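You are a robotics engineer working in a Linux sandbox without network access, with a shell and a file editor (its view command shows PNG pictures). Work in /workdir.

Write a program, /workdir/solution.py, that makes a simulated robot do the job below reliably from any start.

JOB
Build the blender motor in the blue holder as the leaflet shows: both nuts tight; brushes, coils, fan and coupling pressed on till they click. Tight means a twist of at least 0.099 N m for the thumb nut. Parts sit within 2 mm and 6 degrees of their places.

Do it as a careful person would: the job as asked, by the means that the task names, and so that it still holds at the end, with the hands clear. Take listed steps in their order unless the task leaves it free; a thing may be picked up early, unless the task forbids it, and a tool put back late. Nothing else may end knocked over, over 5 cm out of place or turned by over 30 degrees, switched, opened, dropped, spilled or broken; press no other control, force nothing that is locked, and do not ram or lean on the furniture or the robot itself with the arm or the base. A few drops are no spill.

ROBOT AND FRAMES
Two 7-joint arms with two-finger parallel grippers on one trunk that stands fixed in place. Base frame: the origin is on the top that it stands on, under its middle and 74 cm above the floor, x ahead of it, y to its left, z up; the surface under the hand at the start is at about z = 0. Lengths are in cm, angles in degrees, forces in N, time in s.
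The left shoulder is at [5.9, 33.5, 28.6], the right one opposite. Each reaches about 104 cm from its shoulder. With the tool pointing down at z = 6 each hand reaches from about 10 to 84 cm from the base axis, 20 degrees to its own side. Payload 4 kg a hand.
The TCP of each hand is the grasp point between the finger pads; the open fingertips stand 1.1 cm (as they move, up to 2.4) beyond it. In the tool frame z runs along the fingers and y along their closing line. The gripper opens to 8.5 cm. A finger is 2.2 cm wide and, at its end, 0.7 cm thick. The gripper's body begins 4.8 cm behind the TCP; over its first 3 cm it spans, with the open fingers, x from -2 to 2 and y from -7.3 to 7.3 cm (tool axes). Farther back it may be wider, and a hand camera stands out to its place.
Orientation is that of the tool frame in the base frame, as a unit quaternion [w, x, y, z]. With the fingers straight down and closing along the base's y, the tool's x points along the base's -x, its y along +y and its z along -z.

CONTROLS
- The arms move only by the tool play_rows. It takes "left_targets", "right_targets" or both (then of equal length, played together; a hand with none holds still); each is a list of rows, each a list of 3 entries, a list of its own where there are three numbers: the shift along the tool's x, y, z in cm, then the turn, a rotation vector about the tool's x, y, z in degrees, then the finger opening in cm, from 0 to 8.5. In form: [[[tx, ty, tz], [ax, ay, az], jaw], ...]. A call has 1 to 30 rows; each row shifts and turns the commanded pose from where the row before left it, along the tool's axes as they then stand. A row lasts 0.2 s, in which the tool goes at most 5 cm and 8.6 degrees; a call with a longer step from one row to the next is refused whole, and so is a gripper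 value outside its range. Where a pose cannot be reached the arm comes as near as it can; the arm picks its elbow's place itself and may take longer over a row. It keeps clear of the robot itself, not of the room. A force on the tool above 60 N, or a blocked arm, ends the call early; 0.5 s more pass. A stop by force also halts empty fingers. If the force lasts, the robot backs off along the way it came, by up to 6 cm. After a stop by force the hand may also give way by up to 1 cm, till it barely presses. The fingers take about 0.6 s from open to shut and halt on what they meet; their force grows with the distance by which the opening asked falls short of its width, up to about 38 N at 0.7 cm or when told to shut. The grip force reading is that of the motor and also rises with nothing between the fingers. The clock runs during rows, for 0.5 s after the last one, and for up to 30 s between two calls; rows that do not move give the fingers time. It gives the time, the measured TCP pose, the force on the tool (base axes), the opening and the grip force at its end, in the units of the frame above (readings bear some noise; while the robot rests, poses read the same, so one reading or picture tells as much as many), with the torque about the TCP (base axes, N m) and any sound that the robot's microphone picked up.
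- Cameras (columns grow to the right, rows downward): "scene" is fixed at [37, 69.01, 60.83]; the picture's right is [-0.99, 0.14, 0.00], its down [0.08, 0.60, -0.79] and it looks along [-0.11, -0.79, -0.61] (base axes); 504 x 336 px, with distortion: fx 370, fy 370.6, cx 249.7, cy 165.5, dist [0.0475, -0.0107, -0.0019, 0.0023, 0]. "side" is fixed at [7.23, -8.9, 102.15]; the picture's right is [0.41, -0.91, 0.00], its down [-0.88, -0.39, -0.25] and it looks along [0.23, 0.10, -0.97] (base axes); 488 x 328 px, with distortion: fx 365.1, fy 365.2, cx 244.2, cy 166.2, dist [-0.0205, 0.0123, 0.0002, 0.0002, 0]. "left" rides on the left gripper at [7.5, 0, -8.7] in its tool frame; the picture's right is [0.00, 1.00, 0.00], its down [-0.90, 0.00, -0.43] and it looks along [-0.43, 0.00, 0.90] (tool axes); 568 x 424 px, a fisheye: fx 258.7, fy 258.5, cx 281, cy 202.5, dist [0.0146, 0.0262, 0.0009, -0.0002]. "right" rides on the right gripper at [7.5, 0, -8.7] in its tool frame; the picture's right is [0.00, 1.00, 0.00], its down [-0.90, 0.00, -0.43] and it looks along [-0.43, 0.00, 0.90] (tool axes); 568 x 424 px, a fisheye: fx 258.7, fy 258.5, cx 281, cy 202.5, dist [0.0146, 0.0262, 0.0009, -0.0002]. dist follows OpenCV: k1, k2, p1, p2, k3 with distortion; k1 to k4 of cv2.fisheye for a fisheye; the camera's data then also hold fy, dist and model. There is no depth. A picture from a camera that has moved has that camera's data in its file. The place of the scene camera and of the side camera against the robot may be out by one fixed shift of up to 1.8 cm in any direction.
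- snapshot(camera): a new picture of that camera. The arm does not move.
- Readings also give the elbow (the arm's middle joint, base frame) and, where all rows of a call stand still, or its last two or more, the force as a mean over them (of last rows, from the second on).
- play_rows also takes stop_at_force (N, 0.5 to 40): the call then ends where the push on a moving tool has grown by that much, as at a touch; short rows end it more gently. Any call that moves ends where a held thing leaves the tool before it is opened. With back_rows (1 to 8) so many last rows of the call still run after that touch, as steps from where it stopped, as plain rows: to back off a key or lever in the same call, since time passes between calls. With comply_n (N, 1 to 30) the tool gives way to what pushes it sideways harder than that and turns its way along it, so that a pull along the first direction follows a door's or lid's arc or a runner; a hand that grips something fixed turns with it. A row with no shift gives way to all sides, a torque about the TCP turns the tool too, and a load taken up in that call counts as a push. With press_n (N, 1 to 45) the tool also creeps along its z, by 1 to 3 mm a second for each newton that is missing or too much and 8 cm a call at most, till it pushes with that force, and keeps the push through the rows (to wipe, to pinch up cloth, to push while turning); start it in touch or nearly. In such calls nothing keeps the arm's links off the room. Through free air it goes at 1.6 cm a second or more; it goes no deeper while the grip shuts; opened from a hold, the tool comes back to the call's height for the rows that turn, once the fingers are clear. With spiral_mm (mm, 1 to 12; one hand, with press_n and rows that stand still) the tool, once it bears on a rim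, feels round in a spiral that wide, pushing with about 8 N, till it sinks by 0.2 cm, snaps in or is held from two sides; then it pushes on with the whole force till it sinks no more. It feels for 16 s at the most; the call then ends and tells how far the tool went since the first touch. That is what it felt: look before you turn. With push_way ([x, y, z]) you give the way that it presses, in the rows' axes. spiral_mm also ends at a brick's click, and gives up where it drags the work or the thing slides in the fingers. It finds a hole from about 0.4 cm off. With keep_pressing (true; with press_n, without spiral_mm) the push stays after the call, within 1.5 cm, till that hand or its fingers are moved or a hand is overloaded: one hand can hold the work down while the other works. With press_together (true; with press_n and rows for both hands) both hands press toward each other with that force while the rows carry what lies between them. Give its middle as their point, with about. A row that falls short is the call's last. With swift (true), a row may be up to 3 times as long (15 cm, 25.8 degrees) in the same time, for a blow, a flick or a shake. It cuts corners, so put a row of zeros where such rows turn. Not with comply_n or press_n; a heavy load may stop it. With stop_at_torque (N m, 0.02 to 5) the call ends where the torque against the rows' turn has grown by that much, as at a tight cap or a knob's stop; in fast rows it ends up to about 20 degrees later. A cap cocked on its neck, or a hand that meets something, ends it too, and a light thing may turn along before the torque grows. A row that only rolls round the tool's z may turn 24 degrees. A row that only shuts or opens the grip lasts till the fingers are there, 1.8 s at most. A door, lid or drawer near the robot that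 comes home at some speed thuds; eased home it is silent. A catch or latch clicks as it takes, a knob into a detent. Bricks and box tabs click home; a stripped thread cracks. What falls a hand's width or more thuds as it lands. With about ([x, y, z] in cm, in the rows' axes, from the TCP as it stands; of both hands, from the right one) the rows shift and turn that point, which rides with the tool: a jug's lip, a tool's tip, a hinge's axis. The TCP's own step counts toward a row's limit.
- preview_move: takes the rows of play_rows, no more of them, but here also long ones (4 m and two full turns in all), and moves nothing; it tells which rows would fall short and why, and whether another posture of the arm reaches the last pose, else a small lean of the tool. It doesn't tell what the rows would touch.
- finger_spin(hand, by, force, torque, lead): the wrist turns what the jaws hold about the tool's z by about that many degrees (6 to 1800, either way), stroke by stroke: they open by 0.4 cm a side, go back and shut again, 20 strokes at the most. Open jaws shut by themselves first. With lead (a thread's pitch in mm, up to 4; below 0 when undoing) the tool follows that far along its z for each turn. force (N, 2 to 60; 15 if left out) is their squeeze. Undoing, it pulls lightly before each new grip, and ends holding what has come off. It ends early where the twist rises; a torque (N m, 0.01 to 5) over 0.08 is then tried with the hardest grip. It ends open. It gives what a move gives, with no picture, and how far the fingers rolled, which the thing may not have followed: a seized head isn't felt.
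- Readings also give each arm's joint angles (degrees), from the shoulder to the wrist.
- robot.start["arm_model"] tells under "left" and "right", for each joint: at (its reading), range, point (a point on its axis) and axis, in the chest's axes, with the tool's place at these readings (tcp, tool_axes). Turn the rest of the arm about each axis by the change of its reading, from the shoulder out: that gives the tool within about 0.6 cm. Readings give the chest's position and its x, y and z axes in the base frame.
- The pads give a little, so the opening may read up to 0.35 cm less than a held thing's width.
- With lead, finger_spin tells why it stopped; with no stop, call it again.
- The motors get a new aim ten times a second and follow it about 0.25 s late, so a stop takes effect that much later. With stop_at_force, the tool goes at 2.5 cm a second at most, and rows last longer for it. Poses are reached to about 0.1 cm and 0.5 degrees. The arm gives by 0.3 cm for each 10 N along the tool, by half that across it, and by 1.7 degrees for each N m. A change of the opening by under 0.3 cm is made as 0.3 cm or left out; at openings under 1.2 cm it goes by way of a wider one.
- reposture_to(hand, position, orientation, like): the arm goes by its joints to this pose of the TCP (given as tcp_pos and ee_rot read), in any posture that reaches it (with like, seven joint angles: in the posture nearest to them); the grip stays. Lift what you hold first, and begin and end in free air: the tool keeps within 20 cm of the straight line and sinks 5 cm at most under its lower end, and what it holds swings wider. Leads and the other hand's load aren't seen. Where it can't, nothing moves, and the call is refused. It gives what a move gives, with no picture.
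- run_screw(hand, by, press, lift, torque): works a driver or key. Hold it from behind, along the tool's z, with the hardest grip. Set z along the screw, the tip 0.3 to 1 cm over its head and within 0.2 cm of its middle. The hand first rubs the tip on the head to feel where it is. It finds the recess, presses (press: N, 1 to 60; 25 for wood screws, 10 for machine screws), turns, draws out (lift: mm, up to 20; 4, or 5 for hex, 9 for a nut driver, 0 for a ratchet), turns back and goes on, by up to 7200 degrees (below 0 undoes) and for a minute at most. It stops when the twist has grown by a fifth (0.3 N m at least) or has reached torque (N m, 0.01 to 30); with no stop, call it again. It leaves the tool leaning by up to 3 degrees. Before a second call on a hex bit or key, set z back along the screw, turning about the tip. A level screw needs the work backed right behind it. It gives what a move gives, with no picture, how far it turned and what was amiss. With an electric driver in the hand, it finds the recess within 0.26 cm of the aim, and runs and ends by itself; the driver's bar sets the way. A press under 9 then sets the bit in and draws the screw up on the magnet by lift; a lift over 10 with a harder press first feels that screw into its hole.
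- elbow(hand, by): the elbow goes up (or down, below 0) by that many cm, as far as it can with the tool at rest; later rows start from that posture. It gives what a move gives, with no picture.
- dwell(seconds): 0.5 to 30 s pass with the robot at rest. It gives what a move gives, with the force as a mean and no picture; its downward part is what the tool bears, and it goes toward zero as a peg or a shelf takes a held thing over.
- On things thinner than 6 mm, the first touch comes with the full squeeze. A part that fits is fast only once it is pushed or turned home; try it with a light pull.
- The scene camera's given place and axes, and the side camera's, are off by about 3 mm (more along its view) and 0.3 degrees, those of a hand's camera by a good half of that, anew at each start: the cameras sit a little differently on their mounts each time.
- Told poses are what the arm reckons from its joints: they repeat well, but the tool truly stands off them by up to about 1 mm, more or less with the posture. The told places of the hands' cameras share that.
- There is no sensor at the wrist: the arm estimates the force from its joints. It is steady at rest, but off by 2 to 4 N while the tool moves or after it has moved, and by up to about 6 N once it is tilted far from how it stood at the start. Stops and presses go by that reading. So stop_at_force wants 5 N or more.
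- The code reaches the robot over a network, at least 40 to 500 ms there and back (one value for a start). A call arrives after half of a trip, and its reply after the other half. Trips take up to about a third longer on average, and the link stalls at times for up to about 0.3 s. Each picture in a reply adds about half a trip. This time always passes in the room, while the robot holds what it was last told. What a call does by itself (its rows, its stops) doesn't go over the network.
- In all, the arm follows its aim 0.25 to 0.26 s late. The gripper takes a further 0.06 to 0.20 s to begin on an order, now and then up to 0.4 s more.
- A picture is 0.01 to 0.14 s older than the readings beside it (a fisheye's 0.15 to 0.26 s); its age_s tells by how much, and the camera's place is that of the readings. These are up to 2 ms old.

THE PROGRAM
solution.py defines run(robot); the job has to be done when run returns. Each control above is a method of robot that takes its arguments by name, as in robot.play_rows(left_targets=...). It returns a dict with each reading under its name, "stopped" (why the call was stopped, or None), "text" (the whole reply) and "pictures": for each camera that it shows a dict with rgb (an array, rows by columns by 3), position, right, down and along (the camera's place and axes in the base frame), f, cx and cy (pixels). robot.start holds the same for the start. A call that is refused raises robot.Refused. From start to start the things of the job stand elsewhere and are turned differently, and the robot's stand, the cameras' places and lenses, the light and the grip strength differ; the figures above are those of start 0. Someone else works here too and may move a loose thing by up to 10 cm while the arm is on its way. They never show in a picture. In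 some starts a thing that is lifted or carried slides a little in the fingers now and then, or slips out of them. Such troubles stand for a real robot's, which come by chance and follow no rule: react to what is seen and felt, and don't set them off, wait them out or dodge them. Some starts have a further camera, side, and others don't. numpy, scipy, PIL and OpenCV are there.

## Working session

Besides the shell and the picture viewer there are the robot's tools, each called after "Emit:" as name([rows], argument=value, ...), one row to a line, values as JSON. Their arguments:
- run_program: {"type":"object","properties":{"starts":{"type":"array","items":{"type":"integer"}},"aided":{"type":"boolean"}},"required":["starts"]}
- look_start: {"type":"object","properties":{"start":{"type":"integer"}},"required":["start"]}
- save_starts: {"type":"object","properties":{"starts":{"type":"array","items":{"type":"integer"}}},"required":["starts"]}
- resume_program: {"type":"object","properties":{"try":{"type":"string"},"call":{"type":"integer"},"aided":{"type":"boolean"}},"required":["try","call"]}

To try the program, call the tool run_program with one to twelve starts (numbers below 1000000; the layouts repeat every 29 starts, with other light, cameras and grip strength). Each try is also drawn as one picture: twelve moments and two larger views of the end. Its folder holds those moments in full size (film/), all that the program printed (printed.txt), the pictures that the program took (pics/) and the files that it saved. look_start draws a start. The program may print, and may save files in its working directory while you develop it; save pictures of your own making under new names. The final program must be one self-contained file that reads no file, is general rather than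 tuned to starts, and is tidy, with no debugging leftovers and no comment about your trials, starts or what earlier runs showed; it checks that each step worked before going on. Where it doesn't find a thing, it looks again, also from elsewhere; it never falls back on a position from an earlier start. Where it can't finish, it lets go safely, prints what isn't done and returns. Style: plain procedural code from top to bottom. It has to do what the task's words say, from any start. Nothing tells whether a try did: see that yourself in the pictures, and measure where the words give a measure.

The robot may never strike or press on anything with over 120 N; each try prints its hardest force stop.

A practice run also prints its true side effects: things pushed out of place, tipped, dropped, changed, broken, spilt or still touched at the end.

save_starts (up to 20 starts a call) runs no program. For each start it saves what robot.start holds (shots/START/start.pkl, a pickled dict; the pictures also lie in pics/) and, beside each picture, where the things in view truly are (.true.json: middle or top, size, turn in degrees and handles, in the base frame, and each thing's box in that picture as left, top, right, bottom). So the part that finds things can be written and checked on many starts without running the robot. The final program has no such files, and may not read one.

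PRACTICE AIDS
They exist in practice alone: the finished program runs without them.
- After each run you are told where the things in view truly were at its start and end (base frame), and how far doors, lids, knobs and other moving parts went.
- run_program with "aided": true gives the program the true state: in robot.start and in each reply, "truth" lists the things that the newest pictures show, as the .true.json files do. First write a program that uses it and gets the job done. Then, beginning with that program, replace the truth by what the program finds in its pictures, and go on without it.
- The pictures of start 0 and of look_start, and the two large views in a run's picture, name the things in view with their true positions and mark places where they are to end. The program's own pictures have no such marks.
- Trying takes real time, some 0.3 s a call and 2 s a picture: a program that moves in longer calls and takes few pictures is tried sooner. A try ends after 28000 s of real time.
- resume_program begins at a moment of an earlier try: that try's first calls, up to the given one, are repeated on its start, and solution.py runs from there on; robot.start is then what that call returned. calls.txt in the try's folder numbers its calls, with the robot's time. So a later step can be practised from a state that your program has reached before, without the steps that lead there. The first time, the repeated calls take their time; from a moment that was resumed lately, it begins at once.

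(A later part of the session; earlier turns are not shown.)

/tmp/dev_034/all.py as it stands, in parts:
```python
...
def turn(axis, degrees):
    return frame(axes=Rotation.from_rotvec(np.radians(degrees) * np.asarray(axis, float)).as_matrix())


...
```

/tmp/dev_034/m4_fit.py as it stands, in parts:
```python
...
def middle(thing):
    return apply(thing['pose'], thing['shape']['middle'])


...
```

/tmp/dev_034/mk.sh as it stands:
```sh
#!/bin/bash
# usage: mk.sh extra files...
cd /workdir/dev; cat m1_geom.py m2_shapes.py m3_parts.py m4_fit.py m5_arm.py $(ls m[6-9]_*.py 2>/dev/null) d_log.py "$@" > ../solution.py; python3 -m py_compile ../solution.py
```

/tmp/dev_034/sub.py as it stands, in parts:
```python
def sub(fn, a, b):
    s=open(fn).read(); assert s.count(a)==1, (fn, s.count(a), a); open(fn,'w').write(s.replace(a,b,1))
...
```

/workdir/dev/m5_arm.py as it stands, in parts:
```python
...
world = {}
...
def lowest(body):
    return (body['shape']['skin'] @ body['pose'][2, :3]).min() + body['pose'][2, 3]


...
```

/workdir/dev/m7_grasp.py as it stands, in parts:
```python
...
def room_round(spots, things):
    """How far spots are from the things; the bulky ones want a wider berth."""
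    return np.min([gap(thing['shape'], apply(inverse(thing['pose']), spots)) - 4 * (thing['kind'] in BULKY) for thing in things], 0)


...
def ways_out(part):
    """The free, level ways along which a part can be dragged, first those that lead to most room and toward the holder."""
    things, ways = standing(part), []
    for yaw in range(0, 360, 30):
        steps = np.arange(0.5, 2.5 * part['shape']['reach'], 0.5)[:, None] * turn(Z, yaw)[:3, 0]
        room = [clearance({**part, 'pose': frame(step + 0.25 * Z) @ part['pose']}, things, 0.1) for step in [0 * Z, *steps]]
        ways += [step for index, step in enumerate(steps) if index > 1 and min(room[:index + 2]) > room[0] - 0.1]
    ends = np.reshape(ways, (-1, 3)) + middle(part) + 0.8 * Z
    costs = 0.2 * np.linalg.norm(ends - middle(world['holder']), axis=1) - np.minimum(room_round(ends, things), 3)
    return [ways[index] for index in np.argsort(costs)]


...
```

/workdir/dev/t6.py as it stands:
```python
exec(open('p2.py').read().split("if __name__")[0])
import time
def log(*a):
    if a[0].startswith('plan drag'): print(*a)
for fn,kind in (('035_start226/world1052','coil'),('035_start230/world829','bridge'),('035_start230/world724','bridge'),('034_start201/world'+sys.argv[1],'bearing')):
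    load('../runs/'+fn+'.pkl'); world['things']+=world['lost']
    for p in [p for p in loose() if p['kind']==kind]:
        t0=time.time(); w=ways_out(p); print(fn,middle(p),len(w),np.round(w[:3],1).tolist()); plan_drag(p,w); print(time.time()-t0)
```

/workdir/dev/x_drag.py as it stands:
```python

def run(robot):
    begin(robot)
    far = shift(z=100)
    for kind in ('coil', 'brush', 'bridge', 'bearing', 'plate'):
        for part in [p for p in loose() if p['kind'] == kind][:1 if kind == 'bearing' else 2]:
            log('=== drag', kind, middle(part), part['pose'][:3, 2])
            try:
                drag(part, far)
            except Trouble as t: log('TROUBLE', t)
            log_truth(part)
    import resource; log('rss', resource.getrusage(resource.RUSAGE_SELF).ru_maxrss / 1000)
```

```bash
cd /workdir/dev; cat > /tmp/ed.py <<'EOF'
from sub import *
sub('m7_grasp.py', """    ends = np.reshape(ways, (-1, 3)) + middle(part) + 0.8 * Z
    costs = 0.2 * np.linalg.norm(ends - middle(world['holder']), axis=1) - np.minimum(room_round(ends, things), 3)
    return [ways[index] for index in np.argsort(costs)]""", """    round_it = np.array([radius * turn(Z, yaw)[:3, 0] for radius in part['shape']['reach'] + np.arange(0, 2.1, 0.5) for yaw in range(0, 360, 15)])
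    centre = np.append(middle(part)[:2], lowest(part) + 0.7)
    return sorted(ways, key=lambda way: 50 * np.mean(room_round(centre + way + round_it, things) < 0.3)
                  + 0.3 * np.linalg.norm(centre + way - middle(world['holder'])))""")
EOF
PYTHONPATH=.:$PYTHONPATH python3 /tmp/ed.py; python3 t6.py 266; grep -n "suitability" m*.py | cut -c1-150; ./mk.sh x_drag.py
```

```text
035_start226/world1052 [45.198 -6.566  0.607] 36 [[-2.2, 1.2, 0.0], [-2.5, 0.0, 0.0], [-1.7, 1.0, 0.0]]
plan drag coil right [-2.165  1.25   0.   ] [-0. -0. -1.] [ 0.866  0.5   -0.   ]
0.3379547595977783
035_start226/world1052 [27.109 16.773  1.007] 18 [[0.0, 2.5, 0.0], [1.3, 2.2, 0.0], [0.0, 2.0, 0.0]]
plan drag coil right [0.  2.5 0. ] [-0.  0. -1.] [ 1. -0. -0.]
0.19558358192443848
035_start230/world829 [ 81.834 -15.817   1.309] 124 [[-6.5, -3.8, 0.0], [-6.1, -3.5, 0.0], [-5.6, -3.3, 0.0]]
plan drag bridge right [-6.495 -3.75   0.   ] [ 0.296  0.171 -0.94 ] [0.814 0.47  0.342]
0.5257816314697266
035_start230/world724 [75.782 -7.456 17.911] 156 [[-6.5, 3.7, 0.0], [-6.1, 3.5, 0.0], [-7.5, 0.0, 0.0]]
plan drag bridge right [-6.495  3.75   0.   ] [ 0.296  0.171 -0.94 ] [0.814 0.47  0.342]
0.5368442535400391
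034_start201/world266 [30.157 -0.764  0.775] 36 [[0.8, 1.3, 0.0], [0.0, 2.5, 0.0], [0.0, 2.0, 0.0]]
plan drag bearing left [0.75  1.299 0.   ] [-0.  0. -1.] [ 0.5   -0.866 -0.   ]
0.2636239528656006
034_start201/world266 [50.005  5.218  1.788] 0 []
0.12549591064453125
m6_find.py:25:def suitability(view):
m6_find.py:27:    if 'suitability' not in view:
m6_find.py:32:        view['suitability'] = odds / odds.max(0)
m6_find.py:33:    return view['suitability']
m6_find.py:90:        maps = [np.dstack([suitability(view)[material], view['unblocked']]) for view in views]
m6_find.py:109:    values = suitability(view) - (suitability(view) * covers).max(0)
```

Emit:
run_program(starts=[23,254], aided=true)

```text
start 23: the program ran to its end; ended at 399 s after 181 calls; force stops 0; side effects: none; picture: runs/036_start23/film.png
truly, at the start (base frame, cm): wound stator middle [20.4, 30.4, 2.5], turned -77.0 degrees; wound rotor middle [35.9, 0.2, 6.7], turned -84.0 degrees; brush plate middle [22.6, 20.6, 1.3], turned -77.0 degrees; bridge bracket middle [29.7, 32.4, 1.6], turned -77.0 degrees; shaft bearing middle [20.8, -26.1, 0.8], turned -63.0 degrees; long spacer middle [23.7, -31.9, 1.4], turned -63.0 degrees; short spacer middle [26.7, -37.7, 0.9], turned -63.0 degrees; shaft bearing middle [26.3, -23.3, 0.8], turned -63.0 degrees; long spacer middle [29.3, -29.1, 1.4], turned -63.0 degrees; short spacer middle [32.2, -34.8, 0.9], turned -63.0 degrees; thumb nut middle [31.8, -20.4, 1.1], turned -63.0 degrees; carbon brush middle [47.6, 21.1, 0.6], turned 144.0 degrees; choke coil middle [27.2, 16.8, 1.0], turned 64.0 degrees; thumb nut middle [34.8, -26.2, 1.1], turned -63.0 degrees; carbon brush middle [15.4, 7.3, 0.6], turned 39.0 degrees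; choke coil middle [45.1, -6.5, 0.6], turned -169.0 degrees
truly, at the end (base frame, cm): wound stator middle [20.4, 30.4, 2.5], turned -77.0 degrees; wound rotor middle [35.9, 0.2, 6.7], turned -84.0 degrees; brush plate middle [24.5, 20.8, 1.2], turned -78.0 degrees; bridge bracket middle [29.6, 30.2, 1.6], turned -74.0 degrees; shaft bearing middle [21.9, -25.6, 0.8], turned -63.0 degrees; long spacer middle [23.8, -31.9, 1.4], turned -63.0 degrees; short spacer middle [26.7, -37.7, 0.9], turned -63.0 degrees; shaft bearing middle [26.3, -23.3, 0.8], turned -63.0 degrees; long spacer middle [29.3, -29.1, 1.4], turned -63.0 degrees; short spacer middle [32.2, -34.8, 0.9], turned -63.0 degrees; thumb nut middle [31.8, -20.4, 1.1], turned -63.0 degrees; carbon brush middle [47.3, 20.9, 0.6], turned 144.0 degrees; choke coil middle [27.7, 17.9, 1.0], turned 64.0 degrees; thumb nut middle [34.8, -26.2, 1.1], turned -63.0 degrees; carbon brush middle [11.7, 14.0, 0.6], turned 43.0 degrees; choke coil middle [44.9, -5.7, 0.6], turned 115.0 degrees

start 254: the program ran to its end; ended at 530 s after 247 calls; force stops 0; side effects: none; picture: runs/036_start254/film.png
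truly, at the start (base frame, cm): wound stator middle [79.0, 6.0, 2.5], turned 164.0 degrees; wound rotor middle [45.8, -11.1, 6.7], turned 170.0 degrees; brush plate middle [69.4, 8.7, 1.3], turned 164.0 degrees; bridge bracket middle [76.5, -3.1, 1.6], turned 164.0 degrees; shaft bearing middle [25.4, 7.4, 0.8], turned -179.0 degrees; long spacer middle [18.9, 7.3, 1.4], turned -179.0 degrees; short spacer middle [12.4, 7.2, 0.9], turned -179.0 degrees; shaft bearing middle [25.5, 1.2, 0.8], turned -179.0 degrees; long spacer middle [19.0, 1.1, 1.4], turned -179.0 degrees; short spacer middle [12.5, 1.0, 0.9], turned -179.0 degrees; thumb nut middle [25.6, -5.0, 1.1], turned -179.0 degrees; carbon brush middle [41.6, 19.5, 0.6], turned 100.0 degrees; choke coil middle [32.3, 14.7, 0.6], turned -164.0 degrees; thumb nut middle [19.1, -5.1, 1.1], turned -179.0 degrees; carbon brush middle [43.8, -3.8, 0.6], turned -89.0 degrees; choke coil middle [9.6, -19.7, 0.6], turned 23.0 degrees
truly, at the end (base frame, cm): wound stator middle [79.0, 6.0, 2.5], turned 164.0 degrees; wound rotor middle [45.6, -8.3, 6.7], turned -176.0 degrees; brush plate middle [68.4, 6.7, 1.2], turned 164.0 degrees; bridge bracket middle [73.6, -1.3, 1.6], turned 165.0 degrees; shaft bearing middle [26.1, 6.3, 0.8], turned -179.0 degrees; long spacer middle [18.9, 7.3, 1.4], turned -179.0 degrees; short spacer middle [12.4, 7.2, 0.9], turned -179.0 degrees; shaft bearing middle [25.5, 1.2, 0.8], turned -179.0 degrees; long spacer middle [19.0, 1.1, 1.4], turned -179.0 degrees; short spacer middle [12.5, 1.0, 0.9], turned -179.0 degrees; thumb nut middle [25.6, -5.0, 1.1], turned -179.0 degrees; carbon brush middle [41.8, 17.7, 0.8], turned -80.0 degrees; choke coil middle [32.6, 13.8, 0.6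], turned -61.0 degrees; thumb nut middle [19.1, -5.1, 1.1], turned -179.0 degrees; carbon brush middle [43.8, -3.5, 0.6], turned -89.0 degrees; choke coil middle [9.6, -19.8, 0.6], turned -65.0 degrees
```

```bash
cd /workdir/dev; ls; wc -l m*.py; cat mk.sh; ls ../runs | tail -20
```

```text
all.py
an.py
b1.py
b2.py
b3.py
b4.py
b5.py
b6.py
b7.py
b8.py
ba.py
br.sh
c1.py
c10.py
c2.py
c3.py
c4.py
c5.py
c6.py
c7.py
c8.py
c9.py
d_log.py
dbg.py
e1.py
e2.py
e3.py
e4.py
e5.py
ex1.py
ex2.py
ex3.py
ex4.py
ex5.py
ex6.py
f.sh
f1.py
f2.py
f3.py
f4.py
f5.py
f6.py
f7.py
k1.py
kin0.py
leaf.py
lg.sh
lib0.py
m1_geom.py
m2_shapes.py
m3_parts.py
m4_fit.py
m5_arm.py
m6_find.py
m7_grasp.py
m8_look.py
m9_job.py
mk.sh
mount11.npy
p1.py
p2.py
p3.py
r1.py
r2.py
r3.py
r4.py
sub.py
t1.py
t2.py
t3.py
t4.py
t5.py
t6.py
v.py
x1.py
x2.py
x_drag.py
x_drop.py
   97 m1_geom.py
  118 m2_shapes.py
  124 m3_parts.py
  117 m4_fit.py
  330 m5_arm.py
  301 m6_find.py
  212 m7_grasp.py
  172 m8_look.py
  378 m9_job.py
 1849 total
#!/bin/bash
# usage: mk.sh extra files...
cd /workdir/dev; cat m1_geom.py m2_shapes.py m3_parts.py m4_fit.py m5_arm.py $(ls m[6-9]_*.py 2>/dev/null) d_log.py "$@" > ../solution.py; python3 -m py_compile ../solution.py
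034_start202
034_start203
034_start204
034_start205
034_start206
034_start216
035_start224
035_start225
035_start226
035_start227
035_start228
035_start230
035_start245
035_start251
035_start253
035_start254
035_start255
035_start257
036_start23
036_start254
```

```bash
cd /workdir/runs; for d in 036_start*; do echo == $d; grep -n -i -E "rss|plan drag|leaflet|calib" $d/log.txt | cut -c1-220 | head -50; done
```

```text
== 036_start23
41:calibrate left [ 0.15  0.07 -0.59] 0.665
42:calibrate left [ 0.15  0.07 -0.59] 0.671
43:calibrate left [ 0.15  0.07 -0.6 ] 0.667
44:calibrate left [ 0.15  0.06 -0.58] 0.71
45:calibrate right [-0.12  0.04  0.4 ] 0.862
46:calibrate right [-0.12  0.04  0.4 ] 0.862
47:calibrate right [-0.12  0.04  0.4 ] 0.86
48:calibrate right [-0.12  0.04  0.4 ] 0.911
49:fixture leaflet 1.464 [51.6 -7.4] -80.0 -> [51.75 -8.32 -0.  ] -79.425 q 0.617
188:plan drag coil right [-2.17  1.25  0.  ] [-0. -0. -1.] [ 0.87  0.5  -0.  ]
200:plan drag coil right [1.25 2.17 0.  ] [-0.  0. -1.] [ 1. -0. -0.]
217:plan drag brush left [-2.6 -1.5  0. ] [-0.  0. -1.] [ 0.87 -0.5  -0.  ]
236:plan drag brush right [ 1.5 -2.6  0. ] [-0. -0. -1.] [ 0.  1. -0.]
258:plan drag bridge right [-0.  -2.5  0. ] [-0. -0. -1.] [ 0.5   0.87 -0.  ]
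274:plan drag bearing left [1.3  0.75 0.  ] [ 0.  0. -1.] [-0. -1. -0.]
293:plan drag plate right [2. 0. 0.] [-0. -0. -1.] [ 0.  1. -0.]
313:rss 369.268
== 036_start254
41:calibrate left [-0.17  0.17 -0.13] 0.836
42:calibrate left [-0.17  0.17 -0.13] 0.835
43:calibrate left [-0.17  0.17 -0.13] 0.839
44:calibrate left [-0.17  0.17 -0.13] 0.847
45:calibrate right [-0.09 -0.06 -0.2 ] 0.818
46:calibrate right [-0.09 -0.06 -0.2 ] 0.81
47:calibrate right [-0.1  -0.06 -0.19] 0.799
48:calibrate right [-0.09 -0.06 -0.2 ] 0.855
49:fixture leaflet 1.281 [ 39.6 -19.4] 160.0 -> [ 39.47 -19.48  -0.  ] 160.29 q 0.173
110:fixture leaflet 1.32 [ 36.  -18.2] 180.0 -> [ 34.98 -18.38  -0.  ] -179.068 q 0.365
247:plan drag coil right [ 2.17 -1.25  0.  ] [-0. -0. -1.] [ 0.5   0.87 -0.  ]
268:plan drag coil left [-2.5  0.   0. ] [ 0.  0. -1.] [-1.  0. -0.]
288:plan drag brush right [-0. -3.  0.] [-0. -0. -1.] [ 0.5   0.87 -0.  ]
308:plan drag brush right [0.  1.5 0. ] [-0. -0. -1.] [ 0.5   0.87 -0.  ]
322:plan drag bridge left [-2.6  1.5  0. ] [ 0.3  -0.17 -0.94] [ 0.81 -0.47  0.34]
342:plan drag bearing right [ 0.75 -1.3   0.  ] [-0. -0. -1.] [ 0.5   0.87 -0.  ]
361:plan drag plate left [-1.25 -2.17  0.  ] [-0.  0. -1.] [ 0.87 -0.5  -0.  ]
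380:rss 580.344
```

```bash
cd /workdir/dev; cat m1_geom.py m2_shapes.py m3_parts.py
```

```text
"""Builds the blender motor in the blue holder, in the order of the leaflet.

Lengths are in cm, angles in degrees, poses are 4 x 4 matrices in the base frame.
"""
from collections import Counter
from contextlib import suppress
from functools import lru_cache
from itertools import product

import cv2
import numpy as np
from scipy.ndimage import maximum_filter, maximum_filter1d, minimum_filter
from scipy.spatial.transform import Rotation

# ---------------------------------------------------------------- poses and cameras

X, Y, Z = np.eye(3)


def frame(position=(0, 0, 0), axes=np.eye(3)):
    pose = np.eye(4)
    pose[:3, :3], pose[:3, 3] = axes, position
    return pose


def turn(axis, degrees):
    return frame(axes=Rotation.from_rotvec(np.radians(degrees) * np.asarray(axis, float)).as_matrix())


def shift(x=0.0, y=0.0, z=0.0):
    return frame((x, y, z))


def inverse(pose):
    return frame(-pose[:3, :3].T @ pose[:3, 3], pose[:3, :3].T)


def apply(pose, points):
    return np.asarray(points) @ pose[:3, :3].T + pose[:3, 3]


def unit(vectors):
    return vectors / (np.linalg.norm(vectors, axis=-1, keepdims=True) + 1e-12)


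def wrap(degrees, period=360):
    return (degrees + period / 2) % period - period / 2


def heading(vector):
    return np.degrees(np.arctan2(vector[1], vector[0]))


def angle(a, b):
    return np.degrees(np.arccos(np.clip(a @ b, -1, 1)))


def rotation_between(a, b):
    """The rotation vector, in degrees and in a's axes, that turns pose a into pose b."""
    return np.degrees(Rotation.from_matrix(a[:3, :3].T @ b[:3, :3]).as_rotvec())


def distance(a, b):
    return np.linalg.norm(a[:3, 3] - b[:3, 3])


def camera_pose(picture):
    axes = np.array([picture['right'], picture['down'], picture['along']], float).T
    return frame(picture['position'], Rotation.from_matrix(axes).as_matrix())


def project(view, points):
    """Pixels of base-frame points in a hand camera's picture."""
    local = apply(inverse(view['pose']), points)
    off_axis = np.hypot(local[..., 0], local[..., 1]) + 1e-9
    t = np.minimum(np.arctan2(off_axis, local[..., 2]), 1.6)
    k = view['dist']
    scale = t * np.polyval([k[3], k[2], k[1], k[0], 1], t ** 2) / off_axis
    return local[..., :2] * scale[..., None] * view['focal'] + view['centre']


def rays(view, pixels):
    """The base-frame directions in which pixels look."""
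    local, t, k = (pixels - view['centre']) / view['focal'], np.linspace(0, 1.6, 200), view['dist']
    radius = np.linalg.norm(local, axis=-1, keepdims=True)
    t = np.interp(radius, t * np.polyval([k[3], k[2], k[1], k[0], 1], t ** 2), t)
    return np.concatenate([unit(local) * np.sin(t), np.cos(t)], -1) @ view['pose'][:3, :3].T


def sample(image, pixels):
    """The image's values at fractional pixels."""
    flat = pixels.reshape(-1, 2).astype(np.float32)
    grid = np.concatenate([flat, np.zeros((-len(flat) % 256 + 256, 2), np.float32)]).reshape(-1, 256, 2)
    values = cv2.remap(image, grid, None, cv2.INTER_CUBIC, borderMode=cv2.BORDER_REPLICATE)
    return values.reshape((-1,) + image.shape[2:])[:len(flat)].reshape(pixels.shape[:-1] + image.shape[2:])


# ---------------------------------------------------------------- shapes
# A shape is a set of upright prisms with rounded-rectangle outlines. Prisms of HOLE are cut out of the others.
# A prism that is not sharp only stands in for something rounder: its edges are not looked for in pictures.

HOLE, DARK, BRASS, COPPER, RED, ORANGE, BROWN, IRON, STEEL, WHITE, CREAM, BLUE, SKY, MAT = range(14)


def box(half_x, half_y, bottom, top, material, x=0.0, y=0.0, yaw=0.0, radius=0.0, sharp=True):
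    return [[x, y, half_x, half_y, radius, bottom, top, np.radians(yaw), material, sharp]]


def disc(radius, bottom, top, material, x=0.0, y=0.0, sharp=True):
    return box(radius, radius, bottom, top, material, x, y, 0.0, radius, sharp)


def both(prisms):
    """The prisms and their twins half a turn round the z axis."""
    return prisms + [[-p[0], -p[1]] + p[2:] for p in prisms]


def prism_depths(prisms, points):
    """Signed distances of points from each prism."""
    x, y, half_x, half_y, radius, bottom, top, yaw = prisms[:, :8].T
    points = np.asarray(points, np.float32)
    dx, dy = points[..., 0, None] - x, points[..., 1, None] - y
    if yaw.any():
        dx, dy = dx * np.cos(yaw) + dy * np.sin(yaw), dy * np.cos(yaw) - dx * np.sin(yaw)
    dx, dy = np.abs(dx) - (half_x - radius), np.abs(dy) - (half_y - radius)
    side = np.sqrt(np.maximum(dx, 0) ** 2 + np.maximum(dy, 0) ** 2) + np.minimum(np.maximum(dx, dy), 0) - radius
    dz = np.abs(points[..., 2, None] - (bottom + top) / 2) - (top - bottom) / 2
    return np.sqrt(np.maximum(side, 0) ** 2 + np.maximum(dz, 0) ** 2) + np.minimum(np.maximum(side, dz), 0)


def gap(shape, points):
    """Signed distance of points, in the shape's own frame, from its surface."""
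    result = prism_depths(shape['solids'], points).min(-1)
    if len(shape['holes']):
        result = np.maximum(result, -prism_depths(shape['holes'], points).min(-1))
    return result


def material_at(shape, points, slack=0.0):
    """The material at points; where prisms overlap the last one counts."""
    within = prism_depths(shape['solids'], points) < slack
    last = within.shape[-1] - 1 - within[..., ::-1].argmax(-1)
    return np.where(gap(shape, points) < slack, shape['solids'][last, 8], HOLE).astype(int)


def outline(prism, spacing, fewest=6):
    """Points round a prism's outline, their outward normals, and which of them lie on a bend."""
    x, y, half_x, half_y, radius, _, _, yaw = prism[:8]
    corners = np.array([[1, 1], [-1, 1], [-1, -1], [1, -1], [1, 1]]) * [half_x - radius, half_y - radius]
    points, angles, bends = [], [], []
    for k in range(4):
        count = max(fewest, int(radius * np.pi / 2 / spacing + 0.5)) if radius else 1
        arc = (k + (np.arange(count) + 0.5) / count) * np.pi / 2
        points.append(corners[k] + radius * np.stack([np.cos(arc), np.sin(arc)], 1))
        count_side = int(np.ceil(np.linalg.norm(corners[k + 1] - corners[k]) / spacing - 1e-3))
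        side = np.full(count_side, (k + 1) * np.pi / 2)
        along = (np.arange(count_side)[:, None] + 0.5) / max(count_side, 1)
        points.append(corners[k] + along * (corners[k + 1] - corners[k]) + radius * np.stack([np.cos(side), np.sin(side)], 1))
        angles += [arc, side]
        bends += [np.full(count, np.pi / 4 / count if radius else np.pi), np.zeros(count_side)]
    points, angles = np.concatenate(points), np.concatenate(angles) + yaw
    points = apply(shift(x, y) @ turn(Z, np.degrees(yaw)), np.column_stack([points, np.zeros(len(points))]))
    return points, np.stack([np.cos(angles), np.sin(angles), 0 * angles], 1), np.concatenate(bends)


def faces(shape, prism, spacing):
    """Points spread evenly over the bare faces of one of a shape's prisms: rows of point, normal and material."""
    x, y, half_x, half_y, _, bottom, top, yaw = prism[:8]
    across, along, up = (np.linspace(low, high, 2 * int((high - low) / spacing + 0.6) + 1)[1::2]
                         for low, high in ((-half_x, half_x), (-half_y, half_y), (bottom, top)))
    grid = apply(shift(x, y) @ turn(Z, np.degrees(yaw)), np.stack(np.meshgrid(across, along, [0]), -1).reshape(-1, 3))
    grid = grid[prism_depths(prism[None], grid + Z * (bottom + top) / 2)[:, 0] < 0]
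    rim, outward, _ = outline(prism, spacing, 1)
    points = np.concatenate([grid + top * Z, grid + bottom * Z] + [rim + z * Z for z in up])
    normals = np.concatenate([0 * grid + Z, 0 * grid - Z] + [outward] * len(up)) * (-1 if prism[8] == HOLE else 1)
    material = material_at(shape, points - 0.02 * normals)
    keep = (gap(shape, points + 0.02 * normals) > 0) & (material != HOLE) & ((material == prism[8]) | (prism[8] == HOLE))
    return np.column_stack([points, normals, material])[keep]


def make_shape(prisms, spacing=0.12):
    """A shape with points along its edges: rows of point, tangent, normal, and how far off profile it may be seen."""
    prisms = np.array(prisms, np.float32)
    shape = {'solids': prisms[prisms[:, 8] != HOLE], 'holes': prisms[prisms[:, 8] == HOLE]}
    edges, skin = [], []
    for number, prism in enumerate(prisms.astype(float)):
        points, normals, bends = outline(prism, spacing)
        bottom, top = prism[5:7]
        rounded = bends < 1
        for z in np.unique(prisms[:, 5:7][(prisms[:, 5:7] >= bottom) & (prisms[:, 5:7] <= top)]) if prism[8] == HOLE else (bottom, top):
            rim, out = points[rounded] + z * Z, normals[rounded]
            around = np.stack([material_at(shape, rim + 0.02 * (a * out + b * Z)) for a, b in ((1, 1), (1, -1), (-1, -1), (-1, 1))], 1)
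            filled = (around > 0).sum(1)
            seam = (filled > 1) & (filled < 4) & (around.max(1) != np.where(around > 0, around, 99).min(1))
            keep = ((filled == 1) | seam) & bool(prism[9])
            edges.append(np.column_stack([rim, np.cross(Z, out), out, np.tile([1.0, number], (len(rim), 1))])[keep])
            skin.append(rim[filled == 1])
        if prism[8] == HOLE:
            continue
        count = max(1, int((top - bottom) / spacing))
        for z in bottom + (top - bottom) * (np.arange(count) + 0.5) / count:
            wall = points + z * Z
            bare = (gap(shape, wall + 0.03 * normals) > 0.015) & (gap(shape, wall - 0.03 * normals) < 0)
            keep = bare & (bends > 0) & bool(prism[9])
            edges.append(np.column_stack([wall, np.tile(Z, (len(wall), 1)), normals, np.sin(np.minimum(bends, np.pi / 2)), np.full(len(wall), number)])[keep])
            skin.append(wall[bare & (bends > 0)])
    shape['edges'], shape['skin'] = np.concatenate(edges), np.concatenate(skin)
    shape['faces'] = np.concatenate([faces(shape, prism, 1.5 * spacing) for prism in prisms.astype(float)])
    shape['rims'] = [np.concatenate([outline(prism, 8 * spacing, 3)[0] + z * Z for z in prism[5:7]]) for prism in shape['solids'].astype(float)]
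    low, high = shape['skin'].min(0), shape['skin'].max(0)
    shape['middle'], shape['half'] = (low + high) / 2, (high - low) / 2
    shape['reach'] = np.linalg.norm(shape['skin'] - shape['middle'], axis=1).max()
    return shape


STUD = 2.25         # the studs stand this far either side of the motor's axis, along its x
SLOT = 1.85         # the brushes' slots, along its y
SOCKET = 2.15       # the coils' holes, along its y


def bore(radius, x=0.0, y=0.0, bottom=-1.0):
    return disc(radius, bottom, 20, HOLE, x, y)


def tray(material):
    """A tray with walls that lean outward."""
    prisms = box(10.98, 10.41, 0, 0.4, material)
    for out, half, bottom, top, sharp in ((11.0, 0.25, 0.3, 1.5, False), (11.17, 0.36, 1.5, 1.62, True)):
        prisms += both(box(half, out - 0.57 + half, bottom, top, material, x=out, sharp=sharp)
                       + box(out + half, half, bottom, top, material, y=out - 0.57, sharp=sharp))
    return prisms


SHAPES = {
    'holder': make_shape(box(6.12, 3.76, 0, 0.6, STEEL) + box(4.57, 3.77, 0, 1.1, BLUE, radius=0.3)
                         + disc(2.39, 0.7, 1.1, STEEL) + both(disc(0.63, 0.7, 1.1, STEEL, STUD))
                         + disc(1.38, 1.0, 1.65, STEEL, sharp=False) + disc(1.09, 1.1, 9, HOLE, sharp=False) + disc(0.5, 0.7, 9, HOLE, sharp=False)
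                         + both(disc(0.24, 1.0, 9.0, IRON, STUD) + disc(0.255, 9.0, 9.75, WHITE, STUD)), 0.15),
    'stand': make_shape(box(10.44, 2.2, 0, 1.9, CREAM, radius=0.25) + bore(0.43, bottom=0.7)
                        + sum((box(0.28, 0.43, 1.2, 9, HOLE, -x) + bore(0.27, x, bottom=1.2) for x in (4.77, 8.75)), []), 0.2),
    'blue tray': make_shape(tray(SKY), 0.4),
    'white tray': make_shape(tray(WHITE) + disc(1.92, 0.3, 1.1, STEEL, 5, -4.75, sharp=False), 0.4),
    'tray floor': make_shape(box(9.8, 9.2, 0, 0.4, WHITE), 0.8),
    'leaflet': make_shape(box(21, 14.85, -0.4, 0, CREAM), 0.8),
    'backdrop': make_shape(box(110, 40, 0, 26, WHITE, y=63) + box(110, 35, 0, 42, WHITE, y=68), 3.0),
    'trunk': make_shape(disc(4.8, 0, 4.2, WHITE) + disc(3.0, 4, 12, DARK) + box(9.8, 2.6, 7.4, 10.1, DARK, -1.2, radius=2)
                        + box(6, 2, 10, 45, DARK, -4, radius=2) + disc(5.2, 0, 34, WHITE, 6, 33) + disc(5.2, 0, 34, WHITE, 6, -33), 0.8),
    'bearing': make_shape(disc(1.05, 0, 0.75, STEEL) + disc(0.9, 0, 0.75, RED) + disc(0.6, 0, 0.75, STEEL) + bore(0.43)),
    'long spacer': make_shape(disc(0.57, 0, 2.0, DARK) + bore(0.28)),
    'short spacer': make_shape(disc(0.56, 0, 1.0, WHITE) + bore(0.28)),
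    'stator': make_shape(disc(2.8, 0.8, 3.4, IRON) + both(box(3, 1, -1, 9, HOLE, y=3.31) + bore(0.28, STUD)) + bore(1.51)
                         + both(box(1.15, 0.35, 0, 4.2, COPPER, y=1.92, radius=0.2, sharp=False))),
    'rotor': make_shape(disc(0.4, 0, 9.85, STEEL) + disc(0.29, 9, 12, STEEL) + disc(1.2, 1.6, 5.9, COPPER, sharp=False)
                        + disc(1.43, 2.4, 5.12, IRON) + disc(0.79, 5.9, 7.68, BRASS)),
    'plate': make_shape(disc(2.85, 0, 0.4, BROWN) + bore(0.97) + both(bore(0.28, STUD) + box(0.28, 0.43, -1, 9, HOLE, y=SLOT))),
    'brush': make_shape(box(0.255, 0.4, 0, 0.6, DARK) + box(0.6, 0.8, 0.5, 0.83, DARK) + box(0.6, 0.73, 0.83, 1.58, BRASS)
                        + both(box(0.3, 0.06, 0.9, 1.45, DARK, y=0.78, sharp=False))),
    'bridge': make_shape(both(disc(0.64, 0, 1.9, STEEL, STUD)) + box(STUD, 0.64, 1.4, 1.9, STEEL) + box(0.8, 2.8, 1.4, 1.9, STEEL)
                         + disc(1.6, 1.4, 1.9, STEEL) + disc(1.38, 1.4, 2.3, STEEL, sharp=False) + disc(1.09, 1.9, 9, HOLE, sharp=False)
                         + bore(0.48) + both(bore(0.28, STUD) + bore(0.27, y=SOCKET))),
    'nut': make_shape(disc(0.45, 0, 0.4, BRASS, sharp=False) + disc(0.66, 0.3, 1.4, BRASS) + bore(0.25)),
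    'coil': make_shape(disc(0.25, 0.03, 0.6, DARK) + disc(0.61, 0.49, 0.79, DARK) + disc(0.61, 1.84, 2.08, DARK) + disc(0.6, 0.79, 1.84, COPPER)),
    'fan': make_shape(disc(2.2, 0, 0.1, DARK) + disc(0.68, 0, 1.0, DARK) + bore(0.32)
                      + sum((box(2.2, 0.05, 0, 0.98, DARK, yaw=yaw) for yaw in range(0, 180, 30)), [])),
    'coupling': make_shape(disc(1.0, 0, 1.05, ORANGE) + disc(0.85, 0.5, 1.83, ORANGE, sharp=False) + disc(0.32, -1, 1.0, HOLE)),
}

# What stands in each fixture, and where.
CONTENTS = {
    'leaflet': [],
    'blue tray': [(kind, 6.45 * column, 6.15 * row, 0.4)
                  for row, kinds in zip((-1, 0, 1), [('bearing', 'long spacer', 'short spacer')] * 2 + [('nut', 'nut', 'coupling')])
                  for column, kind in zip((-1, 0, 1), kinds)],
    'white tray': [('stator', -5, -4.75, 0.4), ('plate', 5, -4.75, 1.1), ('bridge', -5, 4.75, 0.4), ('fan', 5, 4.75, 0.4)],
    'stand': [('rotor', 0, 0, 0.7)],
    'holder': [],
}
# The leaflet's steps: each part, its place in the holder's frame, and how far above that it is let go or begins to bind.
STEPS = [('bearing', (0, 0, 1.1), 0.4), ('long spacer', (STUD, 0, 1.1), 0.6), ('long spacer', (-STUD, 0, 1.1), 0.6), ('stator', (0, 0, 2.3), 0),
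         ('short spacer', (STUD, 0, 5.7), 0), ('short spacer', (-STUD, 0, 5.7), 0), ('rotor', (0, 0, 0.8), 0), ('plate', (0, 0, 6.7), 0),
         ('brush', (0, SLOT, 6.6), 0.05), ('brush', (0, -SLOT, 6.6), 0.05), ('bridge', (0, 0, 7.1), 0), ('bearing', (0, 0, 9.0), 0.2),
         ('nut', (STUD, 0, 9.0), 0.5), ('nut', (-STUD, 0, 9.0), 0.5), ('coil', (0, SOCKET, 8.5), 0.05), ('coil', (0, -SOCKET, 8.5), 0.05),
         ('fan', (0, 0, 10.88), 0.2), ('coupling', (0, 0, 11.9), 0.55)]
CLICKING = ('brush', 'coil', 'fan', 'coupling')
BROAD = ('stator', 'plate', 'bridge', 'fan')       # the parts on which another can lie
TWO_FOLD = ('stator', 'plate', 'brush', 'bridge')
EITHER_WAY_UP = ('bearing', 'long spacer', 'short spacer', 'stator', 'plate')
# The ways in which a part can lie.
ATTITUDES = {kind: [np.eye(4), turn(Y, 90), turn(X, 90), turn(X, 180)] for kind, _, _ in STEPS}
ATTITUDES['bridge'] = [np.eye(4), turn(X, 33), turn(X, 180), turn(Y, 90) @ turn(Z, 37), turn(Y, 90) @ turn(Z, -37)]
# The turns about its middle that change a part's look only a little.
LOOK_ALIKES = {'plate': [turn(Z, yaw) for yaw in range(12, 180, 12)], 'nut': [turn(X, 180), shift(z=0.3) @ turn(X, 180)]}
BULKY = ('trunk', 'leaflet', 'backdrop')
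LEANING = shift(z=0.5) @ turn(X, 60) @ shift(y=14.85)       # the leaflet, from the middle of its lower edge

# The gripper is drawn in the plane in which its fingers move: the shape's x, y, z are the tool's y, z, x.
GRIPPER_AXES = frame(axes=np.array([Y, Z, X]).T)


def fingertips(opening):
    """How far the fingertips stand beyond the TCP."""
    return np.sqrt(5.85 ** 2 - (opening / 2 - 0.5) ** 2) - 3.43


def link(a, b, half_width, half_depth):
    (x, y), span = np.add(a, b) / 2, np.subtract(b, a)
    return box(np.hypot(*span) / 2 + half_width, half_width, -half_depth, half_depth, DARK, x, y, heading(span), half_width)


@lru_cache(None)
def gripper(opening):
    """The shape of the hand at an opening."""
    face, tip = opening / 2, fingertips(opening)
    bend = np.arcsin((face - 0.5) / 5.85)
    elbow = np.array([3.06, -8.4]) + 3.2 * np.array([np.cos(0.6 - bend), np.sin(0.6 - bend)])
    prisms = []
    for side in np.array([[1, 1], [-1, 1]]):
        inner, outer = side * [face + 0.85, tip - 4.45], side * [face + 2.56, tip - 5.1]
        for half, short in ((1.1, 0.3), (0.97, 0.1), (0.78, 0)):
            prisms += box(0.34, 1.75, -half, half, WHITE, side[0] * (face + 0.34), tip - short - 1.75)
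        prisms += box(0.32, 2.0, -0.72, 0.72, DARK, side[0] * (face + 1.0), tip - 2.6)
        prisms += link(inner, outer, 0.65, 1.4) + link(side * [1.27, -7.75], inner, 0.62, 1.95) + link(outer, side * elbow, 0.65, 1.4)
    for half, front, back, low, high in ((3.6, -4.8, -8, -1.6, 1.6), (6.6, -6.5, -9.8, -2, 2), (3.9, -7.8, -14, -3.8, 3.8),
                                         (2.0, -8.3, -12.3, -6.1, 10.1), (4.6, -13.8, -18.5, -4.6, 8.4)):
        prisms += box(half, (front - back) / 2, low, high, DARK, y=(front + back) / 2, radius=0.5)
    return make_shape(prisms, 0.3)


def pads(opening):
    """The finger pads in detail, as the hand's camera sees them: the shape's x, y, z are the tool's z, x, y."""
    prisms, tip = [], fingertips(opening)
    for side in (1, -1):
        rubber, backing, knuckle = (sorted(side * (opening / 2 + np.array(layer))) for layer in ((0, 0.165), (0.165, 0.65), (0.3, 2.5)))
        for layer, material in ((rubber, DARK), (backing, WHITE)):
            prisms += box(1.0, 1.1, *layer, material, tip - 1.0, radius=0.5) + box(1.2, 1.1, *layer, material, tip - 2.54)
        prisms += box(1.5, 1.05, *knuckle, DARK, tip - 5.0, -0.3, sharp=False)
    return make_shape(prisms)
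```

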